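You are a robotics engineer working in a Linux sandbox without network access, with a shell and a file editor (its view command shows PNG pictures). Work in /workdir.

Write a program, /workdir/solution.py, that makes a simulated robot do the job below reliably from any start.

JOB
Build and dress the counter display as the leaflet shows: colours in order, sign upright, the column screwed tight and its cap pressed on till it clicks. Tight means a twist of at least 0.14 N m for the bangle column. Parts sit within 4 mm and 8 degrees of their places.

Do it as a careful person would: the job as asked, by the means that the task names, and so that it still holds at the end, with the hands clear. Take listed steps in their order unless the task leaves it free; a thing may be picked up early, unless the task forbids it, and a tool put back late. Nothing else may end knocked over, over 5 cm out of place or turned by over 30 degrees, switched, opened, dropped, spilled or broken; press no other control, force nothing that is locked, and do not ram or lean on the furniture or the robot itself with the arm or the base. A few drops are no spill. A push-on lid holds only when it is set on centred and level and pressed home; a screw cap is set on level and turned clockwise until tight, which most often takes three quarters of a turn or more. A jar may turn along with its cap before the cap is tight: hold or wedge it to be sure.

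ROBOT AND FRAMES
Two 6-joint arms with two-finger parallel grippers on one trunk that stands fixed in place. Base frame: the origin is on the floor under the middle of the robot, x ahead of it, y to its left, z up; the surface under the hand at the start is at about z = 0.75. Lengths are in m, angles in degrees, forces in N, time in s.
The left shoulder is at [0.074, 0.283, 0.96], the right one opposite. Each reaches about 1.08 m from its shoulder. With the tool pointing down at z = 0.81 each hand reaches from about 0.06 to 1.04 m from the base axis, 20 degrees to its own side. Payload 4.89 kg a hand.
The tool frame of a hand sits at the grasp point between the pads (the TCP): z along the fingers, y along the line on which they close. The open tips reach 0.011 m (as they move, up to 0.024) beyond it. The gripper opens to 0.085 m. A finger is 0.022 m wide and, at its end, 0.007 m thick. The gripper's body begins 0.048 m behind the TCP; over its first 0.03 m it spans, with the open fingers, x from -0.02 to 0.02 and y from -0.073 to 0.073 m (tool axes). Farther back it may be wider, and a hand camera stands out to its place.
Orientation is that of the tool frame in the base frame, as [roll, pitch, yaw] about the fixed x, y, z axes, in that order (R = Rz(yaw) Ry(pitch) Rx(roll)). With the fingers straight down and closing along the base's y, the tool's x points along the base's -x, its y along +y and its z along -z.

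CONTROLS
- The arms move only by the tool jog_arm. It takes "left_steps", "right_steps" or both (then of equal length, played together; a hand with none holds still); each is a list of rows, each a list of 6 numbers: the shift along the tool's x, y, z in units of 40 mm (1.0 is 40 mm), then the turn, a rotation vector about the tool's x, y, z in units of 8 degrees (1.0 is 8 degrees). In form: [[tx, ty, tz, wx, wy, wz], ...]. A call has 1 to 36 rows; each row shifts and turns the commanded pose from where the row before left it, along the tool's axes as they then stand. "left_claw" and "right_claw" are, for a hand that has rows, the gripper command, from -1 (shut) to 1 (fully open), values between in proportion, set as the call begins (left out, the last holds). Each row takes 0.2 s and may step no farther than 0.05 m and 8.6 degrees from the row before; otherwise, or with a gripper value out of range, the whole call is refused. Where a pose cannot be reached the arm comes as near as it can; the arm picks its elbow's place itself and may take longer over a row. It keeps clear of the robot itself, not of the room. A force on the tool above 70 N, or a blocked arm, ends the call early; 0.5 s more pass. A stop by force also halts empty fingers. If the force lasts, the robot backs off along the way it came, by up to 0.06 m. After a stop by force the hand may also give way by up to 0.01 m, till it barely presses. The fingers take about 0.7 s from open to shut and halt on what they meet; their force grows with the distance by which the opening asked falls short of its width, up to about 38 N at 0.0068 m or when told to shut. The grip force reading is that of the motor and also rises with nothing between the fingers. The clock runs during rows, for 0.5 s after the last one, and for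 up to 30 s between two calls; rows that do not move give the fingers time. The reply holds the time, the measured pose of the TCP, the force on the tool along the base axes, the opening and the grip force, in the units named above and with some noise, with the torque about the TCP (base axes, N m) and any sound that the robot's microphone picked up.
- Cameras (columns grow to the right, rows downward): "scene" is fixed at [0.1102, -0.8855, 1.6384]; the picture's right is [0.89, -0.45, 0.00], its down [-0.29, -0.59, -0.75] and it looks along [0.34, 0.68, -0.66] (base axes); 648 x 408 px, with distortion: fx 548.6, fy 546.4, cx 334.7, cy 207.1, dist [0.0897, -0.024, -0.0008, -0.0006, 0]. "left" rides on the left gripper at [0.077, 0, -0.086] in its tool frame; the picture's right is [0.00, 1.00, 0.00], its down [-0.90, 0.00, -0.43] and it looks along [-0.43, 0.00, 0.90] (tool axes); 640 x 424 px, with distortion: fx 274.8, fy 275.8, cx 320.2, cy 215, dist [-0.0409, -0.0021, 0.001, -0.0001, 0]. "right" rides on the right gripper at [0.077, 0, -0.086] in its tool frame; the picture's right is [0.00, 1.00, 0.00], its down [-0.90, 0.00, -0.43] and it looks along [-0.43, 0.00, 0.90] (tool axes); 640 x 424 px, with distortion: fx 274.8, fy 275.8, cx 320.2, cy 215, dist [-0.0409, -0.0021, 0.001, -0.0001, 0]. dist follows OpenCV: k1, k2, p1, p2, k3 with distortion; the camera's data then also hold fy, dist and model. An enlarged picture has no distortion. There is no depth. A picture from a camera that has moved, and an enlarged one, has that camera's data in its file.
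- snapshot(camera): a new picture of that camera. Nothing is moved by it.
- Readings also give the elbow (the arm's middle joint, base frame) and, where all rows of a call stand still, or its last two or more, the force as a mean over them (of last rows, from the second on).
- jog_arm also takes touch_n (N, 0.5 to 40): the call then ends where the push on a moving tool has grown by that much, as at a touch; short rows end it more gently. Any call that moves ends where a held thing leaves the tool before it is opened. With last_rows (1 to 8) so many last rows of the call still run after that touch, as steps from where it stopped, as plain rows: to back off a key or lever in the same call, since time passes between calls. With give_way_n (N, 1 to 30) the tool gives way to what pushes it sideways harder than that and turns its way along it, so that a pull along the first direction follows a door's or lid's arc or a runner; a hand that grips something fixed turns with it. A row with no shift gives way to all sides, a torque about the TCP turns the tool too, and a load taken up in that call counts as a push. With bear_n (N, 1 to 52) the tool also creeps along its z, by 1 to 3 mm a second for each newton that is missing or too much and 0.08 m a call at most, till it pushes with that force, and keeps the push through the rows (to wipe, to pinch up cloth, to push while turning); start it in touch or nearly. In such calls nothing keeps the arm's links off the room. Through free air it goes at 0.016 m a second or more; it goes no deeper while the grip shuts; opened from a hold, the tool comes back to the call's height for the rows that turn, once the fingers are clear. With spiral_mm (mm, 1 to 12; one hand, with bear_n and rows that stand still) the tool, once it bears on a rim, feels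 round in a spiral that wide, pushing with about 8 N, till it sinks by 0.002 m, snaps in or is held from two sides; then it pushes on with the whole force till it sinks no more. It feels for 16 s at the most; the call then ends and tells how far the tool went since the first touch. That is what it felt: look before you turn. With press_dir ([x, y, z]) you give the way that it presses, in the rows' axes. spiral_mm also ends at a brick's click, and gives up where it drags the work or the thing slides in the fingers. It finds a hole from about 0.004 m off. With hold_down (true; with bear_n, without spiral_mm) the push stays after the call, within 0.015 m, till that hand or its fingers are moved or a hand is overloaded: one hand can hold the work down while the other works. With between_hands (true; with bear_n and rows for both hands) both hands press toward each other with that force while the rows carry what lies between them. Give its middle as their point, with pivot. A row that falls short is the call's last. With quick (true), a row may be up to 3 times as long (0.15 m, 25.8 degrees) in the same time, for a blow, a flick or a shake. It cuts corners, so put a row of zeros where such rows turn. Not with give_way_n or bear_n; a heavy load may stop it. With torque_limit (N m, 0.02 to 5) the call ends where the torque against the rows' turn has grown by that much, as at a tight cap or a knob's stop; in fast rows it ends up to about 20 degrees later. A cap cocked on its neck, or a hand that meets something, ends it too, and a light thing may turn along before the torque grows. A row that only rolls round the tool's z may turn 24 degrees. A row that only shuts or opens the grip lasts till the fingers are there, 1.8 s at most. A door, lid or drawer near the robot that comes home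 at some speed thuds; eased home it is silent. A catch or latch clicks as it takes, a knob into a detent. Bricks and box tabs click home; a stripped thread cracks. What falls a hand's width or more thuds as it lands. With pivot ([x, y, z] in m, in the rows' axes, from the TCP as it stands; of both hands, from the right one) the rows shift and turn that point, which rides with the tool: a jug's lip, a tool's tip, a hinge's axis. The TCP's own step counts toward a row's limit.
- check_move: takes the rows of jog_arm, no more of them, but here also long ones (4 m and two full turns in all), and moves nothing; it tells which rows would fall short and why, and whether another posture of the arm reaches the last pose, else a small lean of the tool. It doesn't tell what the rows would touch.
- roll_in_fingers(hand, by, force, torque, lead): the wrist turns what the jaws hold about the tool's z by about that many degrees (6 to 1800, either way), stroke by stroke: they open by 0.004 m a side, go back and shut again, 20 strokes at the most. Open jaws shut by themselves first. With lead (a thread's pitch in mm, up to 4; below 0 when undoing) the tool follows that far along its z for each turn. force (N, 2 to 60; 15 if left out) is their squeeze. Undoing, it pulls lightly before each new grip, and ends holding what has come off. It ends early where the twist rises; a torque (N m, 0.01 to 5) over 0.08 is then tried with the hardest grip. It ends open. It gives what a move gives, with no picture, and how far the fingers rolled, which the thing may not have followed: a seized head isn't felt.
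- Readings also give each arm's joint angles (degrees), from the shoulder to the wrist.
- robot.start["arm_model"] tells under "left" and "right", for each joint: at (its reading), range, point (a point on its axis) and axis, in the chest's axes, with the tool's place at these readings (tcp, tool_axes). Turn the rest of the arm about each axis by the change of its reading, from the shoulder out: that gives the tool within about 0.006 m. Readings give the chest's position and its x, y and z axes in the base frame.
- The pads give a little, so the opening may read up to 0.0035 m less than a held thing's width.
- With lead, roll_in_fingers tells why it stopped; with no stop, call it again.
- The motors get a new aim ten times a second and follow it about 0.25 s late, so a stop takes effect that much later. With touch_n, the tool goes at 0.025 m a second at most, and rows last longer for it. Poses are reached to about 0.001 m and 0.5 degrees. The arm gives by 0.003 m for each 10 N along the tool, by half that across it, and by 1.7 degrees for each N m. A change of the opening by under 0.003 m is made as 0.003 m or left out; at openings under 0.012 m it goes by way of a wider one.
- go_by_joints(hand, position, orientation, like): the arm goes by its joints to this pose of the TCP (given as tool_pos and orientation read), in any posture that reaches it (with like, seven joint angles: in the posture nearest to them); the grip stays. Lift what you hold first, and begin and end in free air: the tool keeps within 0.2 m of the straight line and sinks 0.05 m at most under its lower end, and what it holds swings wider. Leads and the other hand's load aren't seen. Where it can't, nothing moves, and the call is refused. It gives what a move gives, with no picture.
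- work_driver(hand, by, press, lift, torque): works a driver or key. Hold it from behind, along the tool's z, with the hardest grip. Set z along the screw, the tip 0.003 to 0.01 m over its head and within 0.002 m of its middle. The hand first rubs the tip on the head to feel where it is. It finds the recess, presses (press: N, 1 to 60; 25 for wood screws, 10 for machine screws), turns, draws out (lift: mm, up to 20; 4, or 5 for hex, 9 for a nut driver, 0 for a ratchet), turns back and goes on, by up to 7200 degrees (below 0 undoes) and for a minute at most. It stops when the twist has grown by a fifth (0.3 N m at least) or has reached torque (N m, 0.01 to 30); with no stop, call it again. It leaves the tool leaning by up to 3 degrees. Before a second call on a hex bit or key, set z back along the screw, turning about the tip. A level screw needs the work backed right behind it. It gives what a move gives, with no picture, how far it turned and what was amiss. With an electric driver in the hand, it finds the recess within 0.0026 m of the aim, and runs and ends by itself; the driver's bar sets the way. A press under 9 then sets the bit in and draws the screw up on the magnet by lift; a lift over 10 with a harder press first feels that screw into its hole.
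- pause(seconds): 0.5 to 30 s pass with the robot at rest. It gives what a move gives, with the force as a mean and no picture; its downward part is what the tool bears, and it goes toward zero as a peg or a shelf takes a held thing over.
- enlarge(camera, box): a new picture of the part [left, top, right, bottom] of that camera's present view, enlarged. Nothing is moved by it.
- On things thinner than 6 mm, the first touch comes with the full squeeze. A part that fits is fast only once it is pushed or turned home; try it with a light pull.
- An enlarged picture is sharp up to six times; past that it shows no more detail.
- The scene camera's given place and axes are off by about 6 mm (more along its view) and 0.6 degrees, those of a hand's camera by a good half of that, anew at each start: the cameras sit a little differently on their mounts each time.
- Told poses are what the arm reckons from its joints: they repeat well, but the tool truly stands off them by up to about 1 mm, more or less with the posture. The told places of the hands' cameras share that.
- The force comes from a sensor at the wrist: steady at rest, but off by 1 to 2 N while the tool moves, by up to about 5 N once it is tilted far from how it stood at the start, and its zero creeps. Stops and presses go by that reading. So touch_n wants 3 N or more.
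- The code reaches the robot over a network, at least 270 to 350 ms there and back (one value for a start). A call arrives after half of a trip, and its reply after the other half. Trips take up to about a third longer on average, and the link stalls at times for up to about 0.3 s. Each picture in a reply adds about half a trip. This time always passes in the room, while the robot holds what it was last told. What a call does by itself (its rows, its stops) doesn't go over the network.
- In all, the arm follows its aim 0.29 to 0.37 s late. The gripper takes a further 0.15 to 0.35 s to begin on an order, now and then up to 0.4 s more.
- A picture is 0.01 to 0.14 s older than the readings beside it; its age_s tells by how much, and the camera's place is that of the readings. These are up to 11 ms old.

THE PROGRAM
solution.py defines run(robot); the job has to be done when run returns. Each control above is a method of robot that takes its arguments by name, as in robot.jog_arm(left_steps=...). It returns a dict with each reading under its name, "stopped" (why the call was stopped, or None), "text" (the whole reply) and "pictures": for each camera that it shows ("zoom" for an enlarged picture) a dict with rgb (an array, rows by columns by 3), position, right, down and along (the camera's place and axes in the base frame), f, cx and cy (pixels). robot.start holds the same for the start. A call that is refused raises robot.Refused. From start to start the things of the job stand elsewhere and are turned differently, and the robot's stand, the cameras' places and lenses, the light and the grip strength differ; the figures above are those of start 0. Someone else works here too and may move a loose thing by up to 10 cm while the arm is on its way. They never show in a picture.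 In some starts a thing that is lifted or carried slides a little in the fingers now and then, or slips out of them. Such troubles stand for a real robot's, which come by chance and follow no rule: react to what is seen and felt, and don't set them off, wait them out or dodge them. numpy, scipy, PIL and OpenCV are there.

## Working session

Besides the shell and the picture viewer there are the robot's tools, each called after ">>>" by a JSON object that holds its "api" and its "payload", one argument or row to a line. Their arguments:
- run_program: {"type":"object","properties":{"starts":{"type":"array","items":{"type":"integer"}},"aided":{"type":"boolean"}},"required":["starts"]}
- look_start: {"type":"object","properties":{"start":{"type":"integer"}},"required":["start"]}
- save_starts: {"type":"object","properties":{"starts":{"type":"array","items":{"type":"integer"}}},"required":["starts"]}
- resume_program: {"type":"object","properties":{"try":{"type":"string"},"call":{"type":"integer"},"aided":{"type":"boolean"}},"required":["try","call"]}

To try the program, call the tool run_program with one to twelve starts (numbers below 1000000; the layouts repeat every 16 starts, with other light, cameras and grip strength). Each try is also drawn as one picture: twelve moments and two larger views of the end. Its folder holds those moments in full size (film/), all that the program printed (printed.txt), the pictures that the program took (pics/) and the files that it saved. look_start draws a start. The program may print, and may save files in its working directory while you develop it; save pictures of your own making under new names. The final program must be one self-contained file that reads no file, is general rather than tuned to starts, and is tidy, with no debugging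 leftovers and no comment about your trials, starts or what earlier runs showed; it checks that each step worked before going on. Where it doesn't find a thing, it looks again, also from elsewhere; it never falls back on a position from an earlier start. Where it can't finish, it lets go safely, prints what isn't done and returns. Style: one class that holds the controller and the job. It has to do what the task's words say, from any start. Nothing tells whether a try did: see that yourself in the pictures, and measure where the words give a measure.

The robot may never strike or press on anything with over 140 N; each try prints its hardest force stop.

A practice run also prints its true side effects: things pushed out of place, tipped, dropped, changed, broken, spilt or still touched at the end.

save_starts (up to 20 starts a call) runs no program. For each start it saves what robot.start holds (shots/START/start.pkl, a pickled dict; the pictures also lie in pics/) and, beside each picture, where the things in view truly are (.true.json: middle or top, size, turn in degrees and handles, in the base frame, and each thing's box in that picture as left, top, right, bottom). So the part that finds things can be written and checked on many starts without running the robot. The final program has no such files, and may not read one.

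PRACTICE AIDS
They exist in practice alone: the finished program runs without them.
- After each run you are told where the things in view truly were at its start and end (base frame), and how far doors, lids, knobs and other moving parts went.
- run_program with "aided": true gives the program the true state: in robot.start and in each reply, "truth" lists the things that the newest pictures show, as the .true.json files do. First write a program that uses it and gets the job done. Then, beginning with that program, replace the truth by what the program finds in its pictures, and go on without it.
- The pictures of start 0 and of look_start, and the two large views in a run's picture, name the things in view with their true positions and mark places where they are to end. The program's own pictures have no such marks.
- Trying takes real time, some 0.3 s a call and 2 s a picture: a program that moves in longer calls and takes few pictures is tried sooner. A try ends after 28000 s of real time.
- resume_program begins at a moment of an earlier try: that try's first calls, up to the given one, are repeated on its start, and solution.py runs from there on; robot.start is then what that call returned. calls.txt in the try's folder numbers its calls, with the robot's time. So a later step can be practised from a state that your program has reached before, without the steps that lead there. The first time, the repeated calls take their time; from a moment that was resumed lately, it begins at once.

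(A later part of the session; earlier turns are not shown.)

```bash
cd /workdir; cat src/30_see.py src/40_find.py
```

```text
    # ------------------------------------------------------------------ pictures

    def look(self, hand, part=None):
        """A new picture; given a part, it is enlarged about it and knows what else may be in the way."""
        if part is None:
            return self.make_view(hand, self.robot.snapshot(camera=hand)["pictures"][hand])
        frame = self.frames[hand]
        x, y, depth = inward(self.camera(hand, self.pose(hand)), part.at)
        half = frame.size / 2 * np.clip((0.04 + max(part.shape.size)) * frame.focus / depth / frame.size[1], 0.2, 1.0)
        middle = np.clip(np.array([x, y]) / depth * frame.focus + frame.middle, half, frame.size - half)
        box = np.r_[middle - half, middle + half].round().astype(int).tolist()
        view = self.make_view(hand, self.robot.enlarge(camera=hand, box=box)["pictures"]["zoom"])
        sight = np.linspace(part.at, view.at, 20)
        view.screens = [thing for thing in [self.base, self.board] + self.parts if thing is not part
                        and thing.shape.distance(inward(thing, sight)).min() < max(part.shape.size) / 2 + 0.01]
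        return view

    def camera(self, hand, tool):
        """The pose of a hand's camera for a pose of the tool."""
        mount = self.mount[hand]
        return compose(tool, posed(CAMERA_AT + CAMERA_AXES @ mount[3:], CAMERA_AXES @ turn(mount[:3])))

    def make_view(self, hand, picture):
        """A hand camera's picture, rid of its distortion and ready for measuring."""
        rgb = np.asarray(picture["rgb"], np.float32)
        lens = np.array([[picture["f"], 0, picture["cx"]], [0, picture.get("fy", picture["f"]), picture["cy"]], [0, 0, 1]])
        if "dist" in picture:
            warp = cv2.initUndistortRectifyMap(lens, np.array(picture["dist"], float), None, lens, rgb.shape[1::-1], cv2.CV_32F)
            rgb = np.clip(cv2.remap(rgb, *warp, cv2.INTER_CUBIC, borderMode=cv2.BORDER_REPLICATE), 0, 255)
        smooth = cv2.GaussianBlur(rgb, (0, 0), 0.7)
        grey = smooth.mean(2)
        tones = np.int16(np.dstack([np.log(grey + 12), -1.3 * np.diff(smooth) / (grey[..., None] + 30)]) / GRAIN)
        view = Record(hand=hand, rgb=np.uint8(rgb + 0.5), tones=tones, lens=lens, colour=None, edges={}, screens=[],
                      opening=self.opening(hand), told=shifted(self.pose(hand), -self.offset[hand]))
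        self.place_view(view)
        return view

    def place_view(self, view):
        """Applies the calibration to a view and works out where its own gripper is in the way."""
        vars(view).update(vars(self.camera(view.hand, shifted(view.told, self.offset[view.hand]))))
        mount = self.camera(view.hand, posed(np.zeros(3), np.eye(3)))
        rows, columns = view.rgb.shape[:2]
        pixels = np.dstack(np.meshgrid(np.arange(1.5, columns + 2, 4), np.arange(1.5, rows + 2, 4)))
        rays = self.rays(view, pixels.reshape(-1, 2)) @ mount.axes.T
        depth = np.full(len(rays), np.inf, np.float32)
        for middle, axes, half in list(zip(*hand_boxes(view.opening)))[:-3]:
            start, pace = (mount.at - middle) @ axes, 1 / (rays @ axes + 1e-12)
            enter = (-start * pace - (half + 0.0005) * np.abs(pace)).max(1)
            leave = (-start * pace + (half + 0.0005) * np.abs(pace)).min(1)
            depth = np.where((enter < leave) & (enter > 0), np.minimum(depth, enter), depth)
        view.gripper_depth = ndimage.minimum_filter(depth.reshape(pixels.shape[:2]), 3)

    @staticmethod
    def rays(view, pixels):
        """The directions of pixels in the camera's axes, with a depth of one."""
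        return np.c_[pixels, np.ones(len(pixels))] @ np.linalg.inv(view.lens).T

    @staticmethod
    def project(view, points):
        """The pixels of points, and their depths."""
        seen = (points - view.at) @ (view.axes @ view.lens.T)
        depth = np.maximum(seen[..., 2], 1e-3)
        return seen[..., :2] / depth[..., None], depth

    @staticmethod
    def shown(view, pixels, depth):
        """Which of the projected points lie in the picture and clear of the gripper."""
        rows, columns = view.rgb.shape[:2]
        u, v = np.clip(pixels[..., 0], 0, columns - 1), np.clip(pixels[..., 1], 0, rows - 1)
        inside = (u > 3) & (u < columns - 4) & (v > 3) & (v < rows - 4)
        return inside & (depth < view.gripper_depth[v.astype(int) // 4, u.astype(int) // 4])

    @staticmethod
    def unscreened(view, points):
        """Which points no other thing hides."""
        clear = np.ones(len(points), bool)
        for thing in view.screens:
            march = points[:, None] + unit(view.at - points)[:, None] * np.arange(0.002, 0.1, 0.003)[:, None]
            clear &= thing.shape.distance(inward(thing, march)).min(1) > -0.0005
        return clear

    @staticmethod
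    def sample(image, pixels):
        """The values of an image at pixels; those of a map that is kept in whole grains come as floats."""
        pixels = np.asarray(pixels, np.float32)
        values = cv2.remap(image, pixels[..., 0], pixels[..., 1], cv2.INTER_LINEAR)
        return values * GRAIN if image.dtype == np.int16 else values

    def on_level(self, view, pixels, height):
        """The points at a given height that pixels look at."""
        rays = self.rays(view, pixels) @ view.axes.T
        return view.at + rays * (height - view.at[2]) / np.minimum(rays[:, 2:], -1e-3)

    # ------------------------------------------------------------------ the base and the calibration

    @staticmethod
    def dark_spots(view):
        """The middles of the small dark spots on bright ground in a picture."""
        grey = cv2.GaussianBlur(view.rgb.mean(2), (0, 0), 0.6)
        ground = cv2.morphologyEx(grey, cv2.MORPH_CLOSE, np.ones((27, 27)))
        dark = 1 - grey / (ground + 1)
        labels, _ = ndimage.label((dark > 0.33) & (ground > 0.6 * np.percentile(grey, 98)))
        spots = []
        for label, (down, across) in enumerate(ndimage.find_objects(labels), 1):
            if min(down.start, across.start) < 5 or max(down.stop - down.start, across.stop - across.start) > 26:
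                continue
            window = slice(down.start - 4, down.stop + 4), slice(across.start - 4, across.stop + 4)
            core = labels[window] == label
            near = ndimage.binary_dilation(core, iterations=2)
            rim = ndimage.binary_dilation(near, iterations=2) & ~near
            level = np.median(grey[window][rim])
            if core.sum() < 8 or grey[window][rim].min() < 0.7 * level:
                continue
            shade = 1 - grey[window] / level
            weight = np.clip((shade / np.percentile(shade[core], 80) - 0.25) / 0.5, 0, 1) * near
            spots.append(np.array(ndimage.center_of_mass(weight))[::-1] + [window[1].start, window[0].start])
        return np.array(spots).reshape(-1, 2)

    def match_base(self, view):
        """The base's pose from the pattern of its holes in one picture, or None."""
        spots = self.dark_spots(view)
        if not 6 <= len(spots) <= 150:
            return None
        points = self.on_level(view, spots, BASE_TOP)
        best, least = None, np.inf
        for (i, j), (a, b) in itertools.product(itertools.permutations(range(len(points)), 2), ((0, 3), (1, 4))):
            seen, known = points[j] - points[i], HOLES[b] - HOLES[a]
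            scale = np.linalg.norm(seen) / np.linalg.norm(known)
            if abs(scale - 1) < 0.07:
                axes = turn(swing(known, seen) * UP)
                origin = points[i] - scale * axes @ HOLES[a]
                gaps = np.linalg.norm((origin + scale * HOLES @ axes.T)[:, None] - points, axis=2).min(1)
                miss = np.minimum(gaps, 0.005).sum()
                if (gaps < 0.004).sum() >= 6 and miss < least:
                    best, least = Record(at=origin, axes=axes, shape=SHAPES["base"]), miss
        return best

    def hole_pixels(self, view, base, within):
        """Which of the base's holes a picture shows, and where."""
        spots = self.dark_spots(view)
        pixels, depth = self.project(view, base.at + HOLES @ base.axes.T)
        if not len(spots):
            return np.zeros(len(HOLES), bool), pixels
        gaps = np.linalg.norm(pixels[:, None] - spots, axis=2) * (depth / view.lens[0, 0])[:, None]
        return (gaps.min(1) < within) & self.shown(view, pixels, depth), spots[gaps.argmin(1)]

    def solve_mounts(self, views):
        """Finds how each camera sits on its hand, the base's pose and the offset between the arms."""
        sights = [(view, *self.hole_pixels(view, self.base, 0.018)) for view in views]
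        sights = [sight for sight in sights if sight[1].sum() >= 3]
        first = np.r_[np.zeros(15), self.base.at[:2], BASE_TOP, turn_vector(self.base.axes)[2]]
        spread = np.r_[[0.01] * 3, [0.005] * 3, [0.01] * 3, [0.005] * 3, [0.001] * 3, 1, 1, 0.002, 1]

        def misses(x):
            self.mount, self.offset = {"left": x[:6], "right": x[6:12]}, {"left": x[12:15] / 2, "right": -x[12:15] / 2}
            self.base.at, self.base.axes, out = x[15:18], turn(x[18] * UP), []
            for view, found, pixels in sights:
                vars(view).update(vars(self.camera(view.hand, shifted(view.told, self.offset[view.hand]))))
                out.append((self.project(view, outward(self.base, HOLES))[0] - pixels)[found].ravel() / 0.3)
            return np.concatenate([*out, (x - first) / spread])

        left = misses(least_squares(misses, first, loss="soft_l1", x_scale=1e-3).x)
        for view in views:
            self.place_view(view)
        counts = [sum(sight[0].hand == hand for sight in sights) for hand in SIDE]
        return min(counts) >= 4 and np.median(np.abs(left)) < 1.5

    # ------------------------------------------------------------------ fitting outlines

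    def outline(self, view, shape, at, axes, most=400, creases=True):
        """The visible outline of a shape, with a block's creases: the points, their pixels, outward normals and depths."""
        eye = (view.at - at) @ axes
        front = shape.faces @ np.r_[eye, -1]
        rim = np.flatnonzero(front.max(0) > 0 if creases and shape.creased else front[0] * front[1] < 0)
        points, along, one, two = shape.edges[:, rim[::len(rim) // most + 1]]
        sight, out = unit(eye - points), one + two
        normal = unit(np.cross(along, sight))
        normal *= np.sign(np.einsum("ij,ij->i", normal, out))[:, None]
        reach = min(np.linalg.norm(shape.size), 0.09)
        march = (points + 0.0003 * normal)[:, None] + sight[:, None] * reach * np.linspace(0.1, 1, 18)[:, None] ** 2
        clear = shape.distance(march).min(1) > 0
        points, along, normal = at + points[clear] @ axes.T, along[clear] @ axes.T, normal[clear] @ axes.T
        (pixels, ahead, beside), (depth, _, _) = self.project(
            view, np.stack([points, points + MM * along, points + MM * normal]))
        flat = unit((ahead - pixels)[:, ::-1] * [1, -1])
        scale = np.einsum("ij,ij->i", flat, beside - pixels) / MM
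        keep = self.shown(view, pixels, depth) & self.unscreened(view, points) & (points[:, 2] > self.ground(points) - 0.003)
        return Record(points=points[keep], normal=normal[keep], pixels=pixels[keep], depth=depth[keep],
                      flat=(flat * np.sign(scale)[:, None])[keep], scale=np.abs(scale)[keep])

    def edge_offsets(self, view, line, reach):
        """How far the nearest clear edge lies outside each point of an outline, and how clear it is."""
        span = int(np.ceil(reach * line.scale.mean())) + 2
        steps = np.arange(-span - 1, span + 2)
        across = line.pixels[:, None] + steps[:, None] * line.flat[:, None]
        beside = line.flat[:, None, ::-1] * [1.3, -1.3]
        corner = np.array(view.rgb.shape[1::-1]) - 1
        before, tones, after = (self.sample(view.tones, np.clip(across + k * beside, 0, corner)) for k in (-1, 0, 1))
        tones = (before + tones + after) / 3
        slope = np.linalg.norm(tones[:, 2:] - tones[:, :-2], axis=2)
        askew = np.linalg.norm(after - before, axis=2)[:, 2:-2]
        left, middle, right = slope[:, :-2], slope[:, 1:-1], slope[:, 2:]
        offsets = (steps[2:-2] + 0.5 * (right - left) / np.maximum(2 * middle - left - right, 1e-6)) / line.scale[:, None]
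        clear = middle**2 / (middle**2 + 3 * askew**2 + 0.03**2) * ((middle >= left) & (middle > right))
        best = (clear * middle**0.15 * np.exp(-0.7 * (offsets / reach) ** 2)).argmax(1)
        rows = np.arange(len(best))
        return np.clip(offsets[rows, best], -0.05, 0.05), clear[rows, best]

    def refine(self, shape, at, axes, views, reach=0.004, trust=(0.01, 0.01, 0.01, 0.5, 0.5, 0.5), frame=np.eye(3)):
        """Pulls a shape's outline onto the edges; trust is how far the first pose may be off, along a frame's axes."""
        first_at, first_axes, frames = at, axes, np.kron(np.eye(2), frame)
        stiffness = frames / np.square(trust) @ frames.T
        for shrink in (1, 0.8, 0.6, 0.45, 0.3, 0.2, 0.1, 0.1):
            rows, offsets, weights, widths = [], [], [], []
            for view in views:
                line = self.outline(view, shape, at, axes)
                if len(line.points) > 5:
                    width = max(reach * shrink, 0.9 / line.scale.mean(), 0.0005)
                    offset, clear = self.edge_offsets(view, line, width)
                    rows.append(np.c_[line.normal, np.cross(line.points - at, line.normal)])
                    offsets.append(offset)
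                    weights.append(clear / (0.0005 + 0.6 / line.scale) ** 2)
                    widths.append(np.full(len(offset), width))
            if not rows:
                break
            rows, offsets, weights, widths = (np.concatenate(item) for item in (rows, offsets, weights, widths))
            pull = stiffness @ np.r_[first_at - at, turn_vector(first_axes @ axes.T)]
            step = np.zeros(6)
            for _ in range(4):
                weighted = rows.T * weights / (1 + (2 * (offsets - rows @ step) / widths) ** 2) ** 2
                step = np.linalg.solve(weighted @ rows + stiffness, weighted @ offsets + pull)
            at, axes = at + step[:3], turn(step[3:]) @ axes
        return Record(at=at, axes=axes, shape=shape)

    def agreement(self, shape, at, axes, views, printed=None):
        """The share of a shape's outline that lies on edges.

        It counts for less if the edges all run one way. On a printed thing, those with its colour beyond them don't count.
        """
        total, count = 0.0, 0
        for view in views:
            line = self.outline(view, shape, at, axes)
            if len(line.points) > 5:
                width = max(0.9 / line.scale.mean(), 0.0005)
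                offset, clear = self.edge_offsets(view, line, width)
                match = clear * np.exp(-0.5 * (offset / width) ** 2)
                if printed:
                    match *= 1 - self.sample(self.colour_map(view, printed), [line.pixels + 3 * line.flat])[0]
                ways = (line.flat @ np.array([about_z(way)[:2, 0] for way in range(0, 180, 15)]).T) ** 4
                worst = np.min((match @ ways + 3 * match.mean()) / (ways.sum(0) + 3))
                total += len(match) * match.mean() ** 0.6 * worst**0.4
                count += len(match)
        return total / (count + 8)

    def balance_colours(self, views):
        """Learns from the mat how bright each camera is and what cast it has."""
        points = outward(self.board, np.array([[x, y, -0.02] for x in (-0.11, 0.1) for y in np.arange(-0.15, 0.16, 0.03)]))
        for hand in SIDE:
            colours = []
            for view in (view for view in views if view.hand == hand):
                pixels, depth = self.project(view, points)
                colours += list(self.sample(cv2.blur(view.rgb, (5, 5)), [pixels])[0, self.shown(view, pixels, depth)])
            self.white[hand] = np.float32(np.median(colours, 0) / MAT_COLOUR)

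    # ------------------------------------------------------------------ finding the parts

    def map_ground(self):
        """Draws the heights of the table, the board and the base into a map with a cell per millimetre."""
        self.map_corner = self.board.at[:2] - 0.8
        self.heights = np.full((1600, 1600), TABLE_TOP, np.float32)
        for thing, holes in ((self.board, RACK_HOLES), (self.base, HOLES)):
            for across, along, (_, top) in thing.shape.bounds:
                corners = np.c_[across[[0, 1, 1, 0]], along[[0, 0, 1, 1]], np.zeros(4)]
                cv2.fillConvexPoly(self.heights, self.cells(thing, corners), BASE_TOP + top)
            for hole in holes:
                cv2.circle(self.heights, self.cells(thing, hole).tolist(), 7, BASE_TOP + hole[2] - 0.012, -1)

    def cells(self, thing, points):
        """The cells of the map under points of a thing."""
        return np.round((outward(thing, points)[..., :2] - self.map_corner) / MM).astype(np.int32)

    def ground(self, points):
        """The height of the fixed things under points."""
        cells = np.float32((points[..., :2] - self.map_corner) / MM).reshape(-1, points.shape[-2] if points.ndim > 1 else 1, 2)
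        heights = cv2.remap(self.heights, cells, None, cv2.INTER_NEAREST, borderMode=cv2.BORDER_REPLICATE)
        return heights.reshape(points.shape[:-1])

    def resting_height(self, shape, places, axes):
        """How high the middle of a shape lies when it rests on the ground at these places."""
        skin = shape.skin @ axes.T
        skin = skin[skin[:, 2] < skin[:, 2].min() + 0.025]
        return (self.ground(places[..., None, :2] + skin[:, :2]) - skin[:, 2]).max(-1)

    def colour_map(self, view, colour):
        """How much each pixel looks like a colour, from 0 to 1."""
        if view.colour != colour:
            red, green, blue = cv2.split(cv2.GaussianBlur(view.rgb / self.white[view.hand], (0, 0), 0.7))
            level = np.maximum(np.maximum(red, green), blue)
            chroma = (red - (green + blue) / 2 + 0.866j * (green - blue)) / (level + 0.05)
            if colour == "white":
                like = np.clip((0.3 - np.abs(chroma)) / 0.1, 0, 1) * np.clip((level - 0.33) / 0.15, 0, 1)
            elif colour == "black":
                like = np.clip((0.27 - level) / 0.1, 0, 1) * np.clip((0.3 - np.abs(chroma)) / 0.1, 0, 1)
            else:
                off = np.degrees(np.angle(chroma * np.exp(-1j * np.radians(HUES[colour]))))
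                pale = 0.3 if colour in LIKE_WOOD else 0.14
                like = np.clip((np.abs(chroma) - pale) / 0.2, 0, 1) * np.exp(-(off / 15) ** 4)
            view.colour, view.likeness = colour, np.int16(like / GRAIN)
        return view.likeness

    def edge_map(self, view, blur):
        """The direction of the sharp edges near each pixel, as a vector of the doubled angle."""
        if not view.edges:
            across, down = (cv2.Sobel(view.tones * GRAIN, cv2.CV_32F, k, 1 - k) / 4 for k in (1, 0))
            doubled = (across**2 - down**2).sum(2) + 2j * (across * down).sum(2)
            slope, normal = np.sqrt(np.abs(doubled)), np.exp(0.5j * np.angle(doubled))
            pixels = np.dstack(np.meshgrid(np.arange(slope.shape[1]), np.arange(slope.shape[0])))
            near, far = ([self.sample(slope, pixels + side * k * np.dstack([normal.real, normal.imag])) for side in (1, -1)]
                         for k in (1, 3))
            sharp = np.maximum(slope - (far[0] + far[1]) / 2, 0) * (slope >= np.maximum(*near))
            free = np.isinf(view.gripper_depth).repeat(4, 0).repeat(4, 1)[:slope.shape[0], :slope.shape[1]]
            edges = normal**2 * free * sharp**2 / (sharp**2 + 0.04**2)
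            view.edges[0] = np.int16(np.dstack([edges.real, edges.imag]) / GRAIN)
        if blur not in view.edges:
            spread = cv2.GaussianBlur(view.edges[0] * GRAIN, (0, 0), blur) * blur * 2.5
            view.edges[blur] = np.int16(spread / np.maximum(np.linalg.norm(spread, axis=2, keepdims=True), 1) / GRAIN)
        return view.edges[blur]

    def best_views(self, views, at, count):
        """The views that show a point largest."""
        sights = [(view, *self.project(view, at)) for view in views]
        sights = [(view.lens[0, 0] / depth, view) for view, pixel, depth in sights if self.shown(view, pixel, depth)]
        return [view for _, view in sorted(sights, key=lambda sight: -sight[0])[:count]]

    def search(self, kind, colour, middle, views, rests, step, lifts=(0,)):
        """The likely poses of a part on a grid about a place, resting on the ground or lifted off it, the best first."""
        shape, cells = SHAPES[kind], np.arange(-10, 11) * step
        places = np.stack(np.meshgrid(middle[0] + cells, middle[1] + cells, [TABLE_TOP + 0.02]), -1).reshape(-1, 3)
        tint = [self.sample(self.colour_map(view, colour), self.project(view, places[None])[0]).max() for view in views]
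        if sum(tint) <= 0.3 * len(views):
            return []
        found = []
        for axes, lift in itertools.product(rests, lifts):
            places[:, 2] = self.resting_height(shape, places, axes) + lift
            centre = np.r_[middle[:2], places[:, 2].max()]
            edges, tint, total = np.zeros(len(places)), 0, 4
            for view in views:
                line = self.outline(view, shape, centre, axes, most=60, creases=False)
                if len(line.points) > 5:
                    matrix = (view.axes @ view.lens.T).astype(np.float32)
                    seen = np.float32(line.points - view.at) @ matrix + (np.float32(places - centre) @ matrix)[:, None]
                    pixels, scale = seen[..., :2] / seen[..., 2:], line.scale.mean()
                    near = self.sample(self.edge_map(view, max(1.5, round(0.6 * step * scale))), pixels)
                    u, v = np.float32(line.flat.T)
                    along = np.maximum(near[..., 0] * (u * u - v * v) + near[..., 1] * (2 * u * v), 0)
                    edges += along.sum(1) - np.hypot(along @ u, along @ v) * (kind != "leaflet")
                    tint += self.sample(self.colour_map(view, colour), pixels - np.float32(line.flat * scale * 0.002)).sum(1)
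                    total += len(line.points)
            scores = edges / total * np.minimum(0.1 + 1.5 * tint / total, 1)
            grid = scores.reshape(len(cells), -1)
            peaks = np.flatnonzero((grid == ndimage.maximum_filter(grid, 9)) & (grid > 0.5 * grid.max()))
            found += [Record(score=scores[k], at=places[k].copy(), axes=axes, lift=lift) for k in peaks]
        return sorted(found, key=lambda pose: -pose.score)

    def sweep(self, kind, colour, views, lifts):
        """The places on the bench that look like a part."""
        found = []
        for window in itertools.product(*(np.arange(low + 0.04, high, 0.08) for low, high in BENCH), [-0.01]):
            middle = outward(self.board, np.array(window))
            if not self.behind_leaflet(middle, 0.04):
                over_base = self.base.shape.distance(inward(self.base, middle)) < 0.05
                found += self.search(kind, colour, middle, self.best_views(views, middle, 5), RESTS[kind][0], 0.004,
                                     lifts if over_base else (0,))
        return found

    def behind_leaflet(self, point, margin):
        local = (point - self.leaflet.at) @ self.leaflet.axes
        return local[0] > margin and abs(local[1]) < self.leaflet.shape.size[1] / 2 - margin

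    def rate(self, part, views):
        """How well a part in its pose explains the pictures, by its edges and its colour."""
        tint = [0.0]
        for view in views:
            points = outward(part, part.shape.core)
            pixels, depth = self.project(view, points)
            seen = self.shown(view, pixels, depth) & self.unscreened(view, points)
            tint += list(self.sample(self.colour_map(view, part.colour), [pixels])[0, seen])
        printed = part.colour if part.kind == "sign" else None
        return self.agreement(part.shape, part.at, part.axes, views, printed) * min(1.0, np.mean(tint) / 0.6) ** 0.7

    def fit(self, kind, colour, pose, views, **limits):
        """A part fitted to the pictures from a first pose, with its score."""
        part = self.refine(SHAPES[kind], pose.at, pose.axes, views, **limits)
        part.kind, part.colour, part.placed = kind, colour, False
        part.score = self.rate(part, views)
        return part

    def fit_near(self, kind, colour, place, views, lift=0):
        """The fitted poses of a part near a place."""
        views = self.best_views(views, place, 8)
        poses = self.search(kind, colour, place, views[:5], RESTS[kind][1], 0.002, lift + np.array([0, -4, 4] if lift else [0]) * MM)
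        return [self.fit(kind, colour, pose, views) for pose in poses[:3]]

    def reads_upright(self, sign, views):
        """Whether a sign's pose has its print the right way up: the longer line of words is the upper one."""
        along, up = np.meshgrid(np.arange(44, 68, 0.7) * MM, np.arange(2, 18) * MM)
        ink = 0.0
        for view, end in itertools.product(views, (1, -1)):
            halves = [self.project(view, outward(sign, np.dstack([0 * up, end * along, half * up]))) for half in (1, -1)]
            if all(self.shown(view, *half).all() for half in halves):
                upper, lower = (np.median(self.sample(view.tones, pixels)[..., 0].std(1)) for pixels, _ in halves)
                ink += (upper - lower) * abs(unit(inward(sign, view.at))[0])
        self.note("ink", round(float(ink), 3))  #D
        return ink >= 0

    @staticmethod
    def gap(one, other):
        """How far two things are apart; below zero they overlap."""
        points = one.at + np.vstack([one.shape.core, one.shape.skin]) @ one.axes.T
        return other.shape.distance((points - other.at) @ other.axes).min()

    def identify(self, kinds, colour, views, lifts=(0,)):
        """Looks for parts of one family and colour beside those that are known."""
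        seeds, known = [], self.parts
        poses = [pose for kind in set(kinds) for pose in self.sweep(kind, colour, views, lifts)]
        for pose in sorted(poses, key=lambda pose: -pose.score):
            taken = seeds + [part for part in known if not (part.placed and part.colour != colour)]
            if len(seeds) < 1 + 2 * len(kinds) and not self.behind_leaflet(pose.at, -0.01) and all(
                    np.linalg.norm((pose.at - other.at)[:2]) > 0.02 for other in taken):
                seeds.append(pose)
        fits = [fit for seed in seeds for kind in set(kinds) for fit in self.fit_near(kind, colour, seed.at, views, seed.lift)]
        found, missing = [], list(kinds)
        for fit in sorted(fits, key=lambda fit: -fit.score):
            if fit.kind in missing and fit.score > 0.25 and all(self.gap(fit, other) > -0.0015 for other in found + known):
                self.settle(fit)
                found.append(fit)
                missing.remove(fit.kind)
        return found

    def find_leaflet(self, views):
        """Fits the leaflet's easel, which the hands have to keep clear of."""
        windows = itertools.product((0.27, 0.35), np.arange(-0.2, 0.21, 0.1), [0])
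        poses = [pose for window in windows for pose in
                 self.search("leaflet", "white", self.board.at + self.board.axes @ window, views, RESTS["leaflet"], 0.004)[:2]]
        fits = [self.refine(SHAPES["leaflet"], pose.at, pose.axes, views, trust=(0.01, 0.01, 1e-4, 1e-3, 1e-3, 0.05))
                for pose in sorted(poses, key=lambda pose: -pose.score)[:12]]
        return max(fits, key=lambda fit: self.agreement(fit.shape, fit.at, fit.axes, views), default=None)
```

```bash
cd /workdir; cat src/50_survey.py src/60_plan.py
```

```text
    # ------------------------------------------------------------------ looking about

    def viewpoint(self, hand, target, distance, slant, yaw):
        """The tool's pose for a view of a point, so many degrees off the vertical; None if the arm can't get there."""
        axes = facing(yaw, 25.5 - slant)
        pose = posed(target - axes @ (distance * CAMERA_AXES[:, 2] + CAMERA_AT), axes)
        return pose if min(self.room(self.hand_points([pose], 0.085))) > 0.018 and self.reaches(hand, [pose]) else None

    def in_sight(self, part, eye):
        """Whether nothing stands between an eye and a part, save what the part sits on."""
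        sight = np.linspace(part.at, eye, 40)[3:]
        return all(thing.shape.distance(inward(thing, sight)).min() > 0.008 for thing in self.parts + [self.leaflet]
                   if thing is not part and thing.shape.distance(inward(thing, part.at)) > 0.003)

    def look_from(self, hand, target, choices, part=None):
        """A view of a point from the first of the choices (distance, slant, yaw) that can be had, or None."""
        for choice in choices:
            pose = self.viewpoint(hand, target, *choice)
            if pose and (part is None or self.in_sight(part, self.camera(hand, pose).at)) and self.travel(hand, pose, 0.085):
                return self.look(hand, part)
        return None

    def find_base(self):
        """Looks for the base from high above, further and further afield."""
        for hand, x, y in (("right", 0.52, -0.03), ("left", 0.45, 0.1), ("right", 0.66, -0.1), ("left", 0.66, 0.2),
                           ("right", 0.36, -0.2), ("left", 0.36, 0.25)):
            view = self.look_from(hand, np.array([x, y, BASE_TOP]), [(0.44, 20, 0), (0.44, 5, 0)])
            self.base = view and self.match_base(view)
            if self.base:
                self.base.at[2] = BASE_TOP
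                return
        raise RuntimeError("the display's base is not to be seen")

    def calibrate(self):
        """Views the base from all sides with both hands, to learn how their cameras sit; returns the views."""
        self.find_base()
        self.board = Record(at=self.base.at, axes=self.base.axes, shape=SHAPES["board"])
        views = []
        for extra in (0, 20):
            for hand, side in SIDE.items():
                for distance, yaw, slant in ((0.3, 0, 45), (0.25, -75, 15), (0.27, -140, 25), (0.25, 75, 30), (0.21, 0, 15)):
                    choices = [(distance, slant, side * yaw * share + extra) for share in (1, 0.7, 0.4)]
                    views.append(self.look_from(hand, outward(self.base, np.array([0, 0.03, 0])), choices))
            views = [view for view in views if view]
            told = {hand: shifted(self.aim[hand], -self.offset[hand]) for hand in SIDE}
            solved = self.solve_mounts(views)
            self.aim = {hand: shifted(told[hand], self.offset[hand]) for hand in SIDE}
            if solved:
                self.board.at, self.board.axes = self.base.at, self.base.axes
                self.map_ground()
                self.balance_colours(views)
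                self.leaflet = self.find_leaflet(views)
                return views
        raise RuntimeError("the cameras could not be calibrated on the base")

    def survey(self, hands, skew=0):
        """Views of the bench, each hand taking its own half, from several sides."""
        views = []
        for hand in hands:
            for x, y, yaw, slant in ((-0.14, 0.1, 0, 12), (-0.14, 0.33, 0, 12), (0.11, 0.33, 0, 30), (0.13, 0.11, 0, 30),
                                     (0.1, 0.3, 70, 35), (-0.12, 0.32, 90, 35), (-0.16, 0.12, -90, 30),
                                     (0.11, 0.14, -90, 30), (0.08, 0.1, -160, 20), (0.05, 0.32, -150, 25)):
                target = outward(self.board, np.array([x, y * SIDE[hand], -0.01]))
                yaws = (yaw + skew + np.array([0, 30, -30])) * SIDE[hand]
                views.append(self.look_from(hand, target, itertools.product((0.28, 0.33), (slant, slant / 3, slant + 15), yaws)))
        return [view for view in views if view]

    def hand_for(self, point):
        """The hand that looks at a point: the one at work, unless the point lies well on the other side."""
        return self.active if point[1] * SIDE[self.active] > -0.13 else nearer_hand(point)

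    def views_round(self, point):
        """Views of the surroundings of a point from three sides."""
        hand, target = self.hand_for(point), np.r_[point[:2], BASE_TOP]
        views = [self.look_from(hand, target, itertools.product((0.27, 0.33), (28, 12), yaw + np.array([0, 25, -25, 50, -50])))
                 for yaw in (100, 0, -100)]
        return [view for view in views if view]

    def close_views(self, part, skew=0):
        """Enlarged views of a part from two sides; the sign's long edges need a third, from behind."""
        hand = self.hand_for(part.at)
        sides = [np.array([40, 65, 20, 90, 125]) * side + skew for side in (1, -1)]
        sides += [np.array([-140, 140, -120, 120, 180])] * (part.kind == "sign")
        views = [self.look_from(hand, part.at, itertools.product((0.19, 0.26), (38, 25, 12), yaws), part) for yaws in sides]
        return [view for view in views if view]

    # ------------------------------------------------------------------ choosing a grip

    def clearance(self, part, poses, opening):
        """The room that the hand has in these poses; over the ground, which is well known, it needs less."""
        floor, room = self.room(self.hand_points(poses, opening), part, reach=0.012)
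        return min(4 * (floor - 0.0005), room)

    def stances(self, part, grip, places, lift, budgets):
        """For each hand the best pose of the tool, within its budget, that holds a part by a grip in one of these places."""
        width, tools, best, budgets = grip.width, [], {}, dict(budgets)
        for place, likeness in itertools.product(places, likenesses(part.kind)):
            tool = compose(posed(place.at, place.axes @ likeness), inverse(grip))
            tilt, drop = angle(tool.axes[:, 2], -UP), getattr(place, "drop", 0)
            if tilt < 56 and (abs(tool.axes[2, 1]) < 0.3 or part.kind == "sign"):
                shun = sum(distance < 0.02 and degrees < 25 for distance, degrees in (apart(tool, bad) for bad in self.shunned))
                tools.append((tilt / 60 + abs(tool.axes[2, 1]) + 0.2 * (1 + tool.axes[0, 0]) + drop / 0.015 + shun, tool, drop))
        for ease, tool, drop in sorted(tools, key=lambda item: item[0]):
            for spare in (0.018, 0.009):
                ways = [([tool], width + spare), ([tool], width),
                        ([backed(tool, k * STAND_OFF) for k in (0.3, 0.65, 1)], width + spare),
                        ([shifted(tool, UP * lift * k) for k in (0.3, 0.65, 1)], width)]
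                room, cost = 1.0, ease + 0.3 * (spare < 0.01)
                for poses, opening in ways:
                    if room >= 0.003 and cost + crowding(room) < max(budgets.values()) - 0.1:
                        room = min(room, self.clearance(part, poses, opening))
                    else:
                        room = 0
                cost += crowding(room)
                for hand in budgets:
                    if room >= 0.003 and cost < budgets[hand] and self.reaches(
                            hand, [tool, backed(tool, STAND_OFF), shifted(tool, UP * (lift + 0.04))]):
                        best[hand] = Record(tool=tool, opening=width + spare, drop=drop, cost=cost, room=room)
                        budgets[hand] = cost
        return best

    def plan(self, part, places, final, hands=SIDE):
        """The best hand and grip to take a part to one of some places, on the display or aside; None if there is none."""
        best, least, how = None, 9.0, HANDLING[part.kind]
        sides = {hand: min(side * part.at[1], max(side * place.at[1] for place in places)) for hand, side in SIDE.items()
                 if hand in hands}
        stretch = {hand: 4 * max(0, -side) + 0.05 * (hand != self.active) for hand, side in sides.items() if side > -0.25}
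        for grip in (grip for grip in grips(part.kind) if grip.lean <= how.lean or not final):
            budgets = {hand: least - grip.cost - cost for hand, cost in stretch.items() if grip.cost + cost < least - 0.15}
            picks = budgets and self.stances(part, grip, [part], 0.03, budgets)
            puts = picks and self.stances(part, grip, places, final * how.entry + 0.012,
                                          {hand: budgets[hand] - picks[hand].cost for hand in picks})
            for hand, put in puts.items():
                cost = grip.cost + stretch[hand] + picks[hand].cost + put.cost
                if cost < least:
                    best, least = Record(hand=hand, grip=grip, pick=picks[hand], put=put, final=final, cost=cost), cost
        return best

    def plan_home(self, part, step, hands=SIDE):
        """A plan that takes a part straight to its place, or None."""
        goal = compose(self.base, step.place)
        places = [Record(**vars(shifted(goal, UP * drop)), drop=drop) for drop in HANDLING[part.kind].drops]
        return self.plan(part, places, True, hands)

    def free_spots(self, part):
        """Points on the mat where a part can be set down, far from everything else."""
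        grid = np.array(list(itertools.product(np.arange(-0.16, 0.09, 0.02), np.arange(-0.32, 0.33, 0.02), [-0.02])))
        spots, radius = [], max(part.shape.size) / 2
        for ground in outward(self.board, grid):
            _, room = self.room(ground[None] + 0.03 * UP, part, reach=0.09)
            rim = ground + np.array([about_z(yaw)[0] for yaw in range(0, 360, 20)]) * (radius + 0.012)
            if np.ptp(self.ground(np.vstack([rim, (rim + ground) / 2]))) < 0.001 and room > radius + 0.015:
                spots.append((0.05 * np.linalg.norm(ground - part.at) - room, ground))
        chosen = []
        for _, ground in sorted(spots, key=lambda spot: spot[0]):
            if all(np.linalg.norm(ground - other) > 0.07 for other in chosen):
                chosen.append(ground)
        return chosen[:4]

    def places_aside(self, part, step):
        """Choices of poses on the mat for a part: first those from which it can be taken straight to its place."""
        if part.kind == "sign":
            yield [compose(self.board, posed(SIGN_STAND + UP * part.shape.size[2] / 2, np.eye(3)))]
            return
        tilts = {"column": (0, 90), "bangle": (0, 40), "cap": (0, 40), "ring": (0, 40)}.get(part.kind, (90,))
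        spots, rest = self.free_spots(part), []
        for tilt, yaw in ((tilt, yaw) for tilt in tilts for yaw in ((180, 135, 225) if tilt else (0,))):
            axes = about_z(yaw) @ turn([0.0, np.radians(tilt), 0.0])
            places = [posed(spot - UP * (part.shape.skin @ axes[2]).min(), axes @ about_z(spin))
                      for spot in spots for spin in ((0, 90) if part.kind == "holder" else (0,))]
            if tilt == 90:
                rest += places
                places = [place for place in places if self.leads_home(part, place, step)]
            yield from [places] * bool(places)
        yield from [rest] * bool(rest)

    def leads_home(self, part, place, step):
        """Whether a part that lay in some other place could be taken from there to its own."""
        now = posed(part.at, part.axes)
        vars(part).update(vars(place))
        plan = self.plan_home(part, step)
        vars(part).update(vars(now))
        return plan is not None

    def plan_aside(self, part, step):
        """A plan that sets a part down on the mat, where it can be gripped better, or None."""
        return next(filter(None, (self.plan(part, places, False) for places in self.places_aside(part, step))), None)

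    def plan_relief(self, hand, step):
        """A plan that sets what a hand holds down on the mat, or None."""
        held = self.held
        for places in self.places_aside(held.part, step):
            for put in self.stances(held.part, held, places, 0.012, {hand: 9.0}).values():
                return Record(hand=hand, grip=posed(held.at, held.axes), put=put, final=False)
        return None

    def plan_edges(self, sign):
        """A plan that takes a flat sign by its long edges, the finger tips just over the ground, and offers it; or None."""
        plans = []
        for grip in edge_grips():
            for hand, pick in self.stances(sign, grip, [sign], 0.03, dict.fromkeys(SIDE, 9.0)).items():
                offer = compose(self.board, posed([-0.05, 0, 0.14], about_z(-90 * SIDE[hand]) @ turn([0, np.pi / 4, 0])))
                offer = compose(offer, inverse(grip))
                if self.reaches(hand, [offer, backed(offer, STAND_OFF)]):
                    pick.tool = backed(pick.tool, -0.0013)
                    plans.append(Record(hand=hand, grip=Record(**vars(shifted(grip, -UP * 0.0013)), width=grip.width), pick=pick,
                                        offer=offer, cost=grip.cost + pick.cost - SIDE[hand] * sign.at[1]))
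        return min(plans, key=lambda plan: plan.cost, default=None)

    def way_out(self, part):
        """The shift that drags a part, with no climb, to where it lies level and has most room; None if there is none."""
        heights, skin = self.heights.copy(), outward(part, part.shape.skin)
        for other in self.parts + [self.leaflet]:
            if other is not part:
                top = outward(other, other.shape.skin)[:, 2].max()
                cv2.fillConvexPoly(heights, cv2.convexHull(self.cells(other, other.shape.skin)), top)
        covered = cv2.fillConvexPoly(np.zeros(heights.shape, np.uint8), cv2.convexHull(self.cells(part, part.shape.skin)), 1)
        footprint, middle = np.argwhere(covered)[::3, ::-1], self.cells(part, np.zeros(3))
        room = functools.cache(lambda level: cv2.distanceTransform(np.uint8(heights < level + 0.002), cv2.DIST_L2, 3))
        options = []
        for way in (about_z(yaw)[0] for yaw in range(0, 360, 15)):
            ahead, passed = skin @ way, 0.0
            lead = skin[ahead > ahead.max() - 0.003, 2].min()
            for distance in range(5, 140, 5):
                shift = np.round(way[:2] * distance).astype(int)
                across, down = (footprint + shift).T
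                under = heights[down, across]
                level, passed = under.max(), under[covered[down, across] == 0].max(initial=passed)
                if passed > lead + 0.002 or way[0] < 0 and inward(self.board, part.at + way * distance * MM)[0] < -0.18:
                    break
                support = cv2.convexHull(np.int32(footprint[under > level - 0.002]))
                margin = cv2.pointPolygonTest(support, middle.tolist(), True)
                if distance >= 15 and margin > 6 and level < lead + 0.002:
                    options.append((min(room(level)[down, across].min(), 30) + min(margin, 20) / 2 - distance / 8, way * distance * MM))
        return max(options, key=lambda option: option[0], default=(0, None))[1]
```

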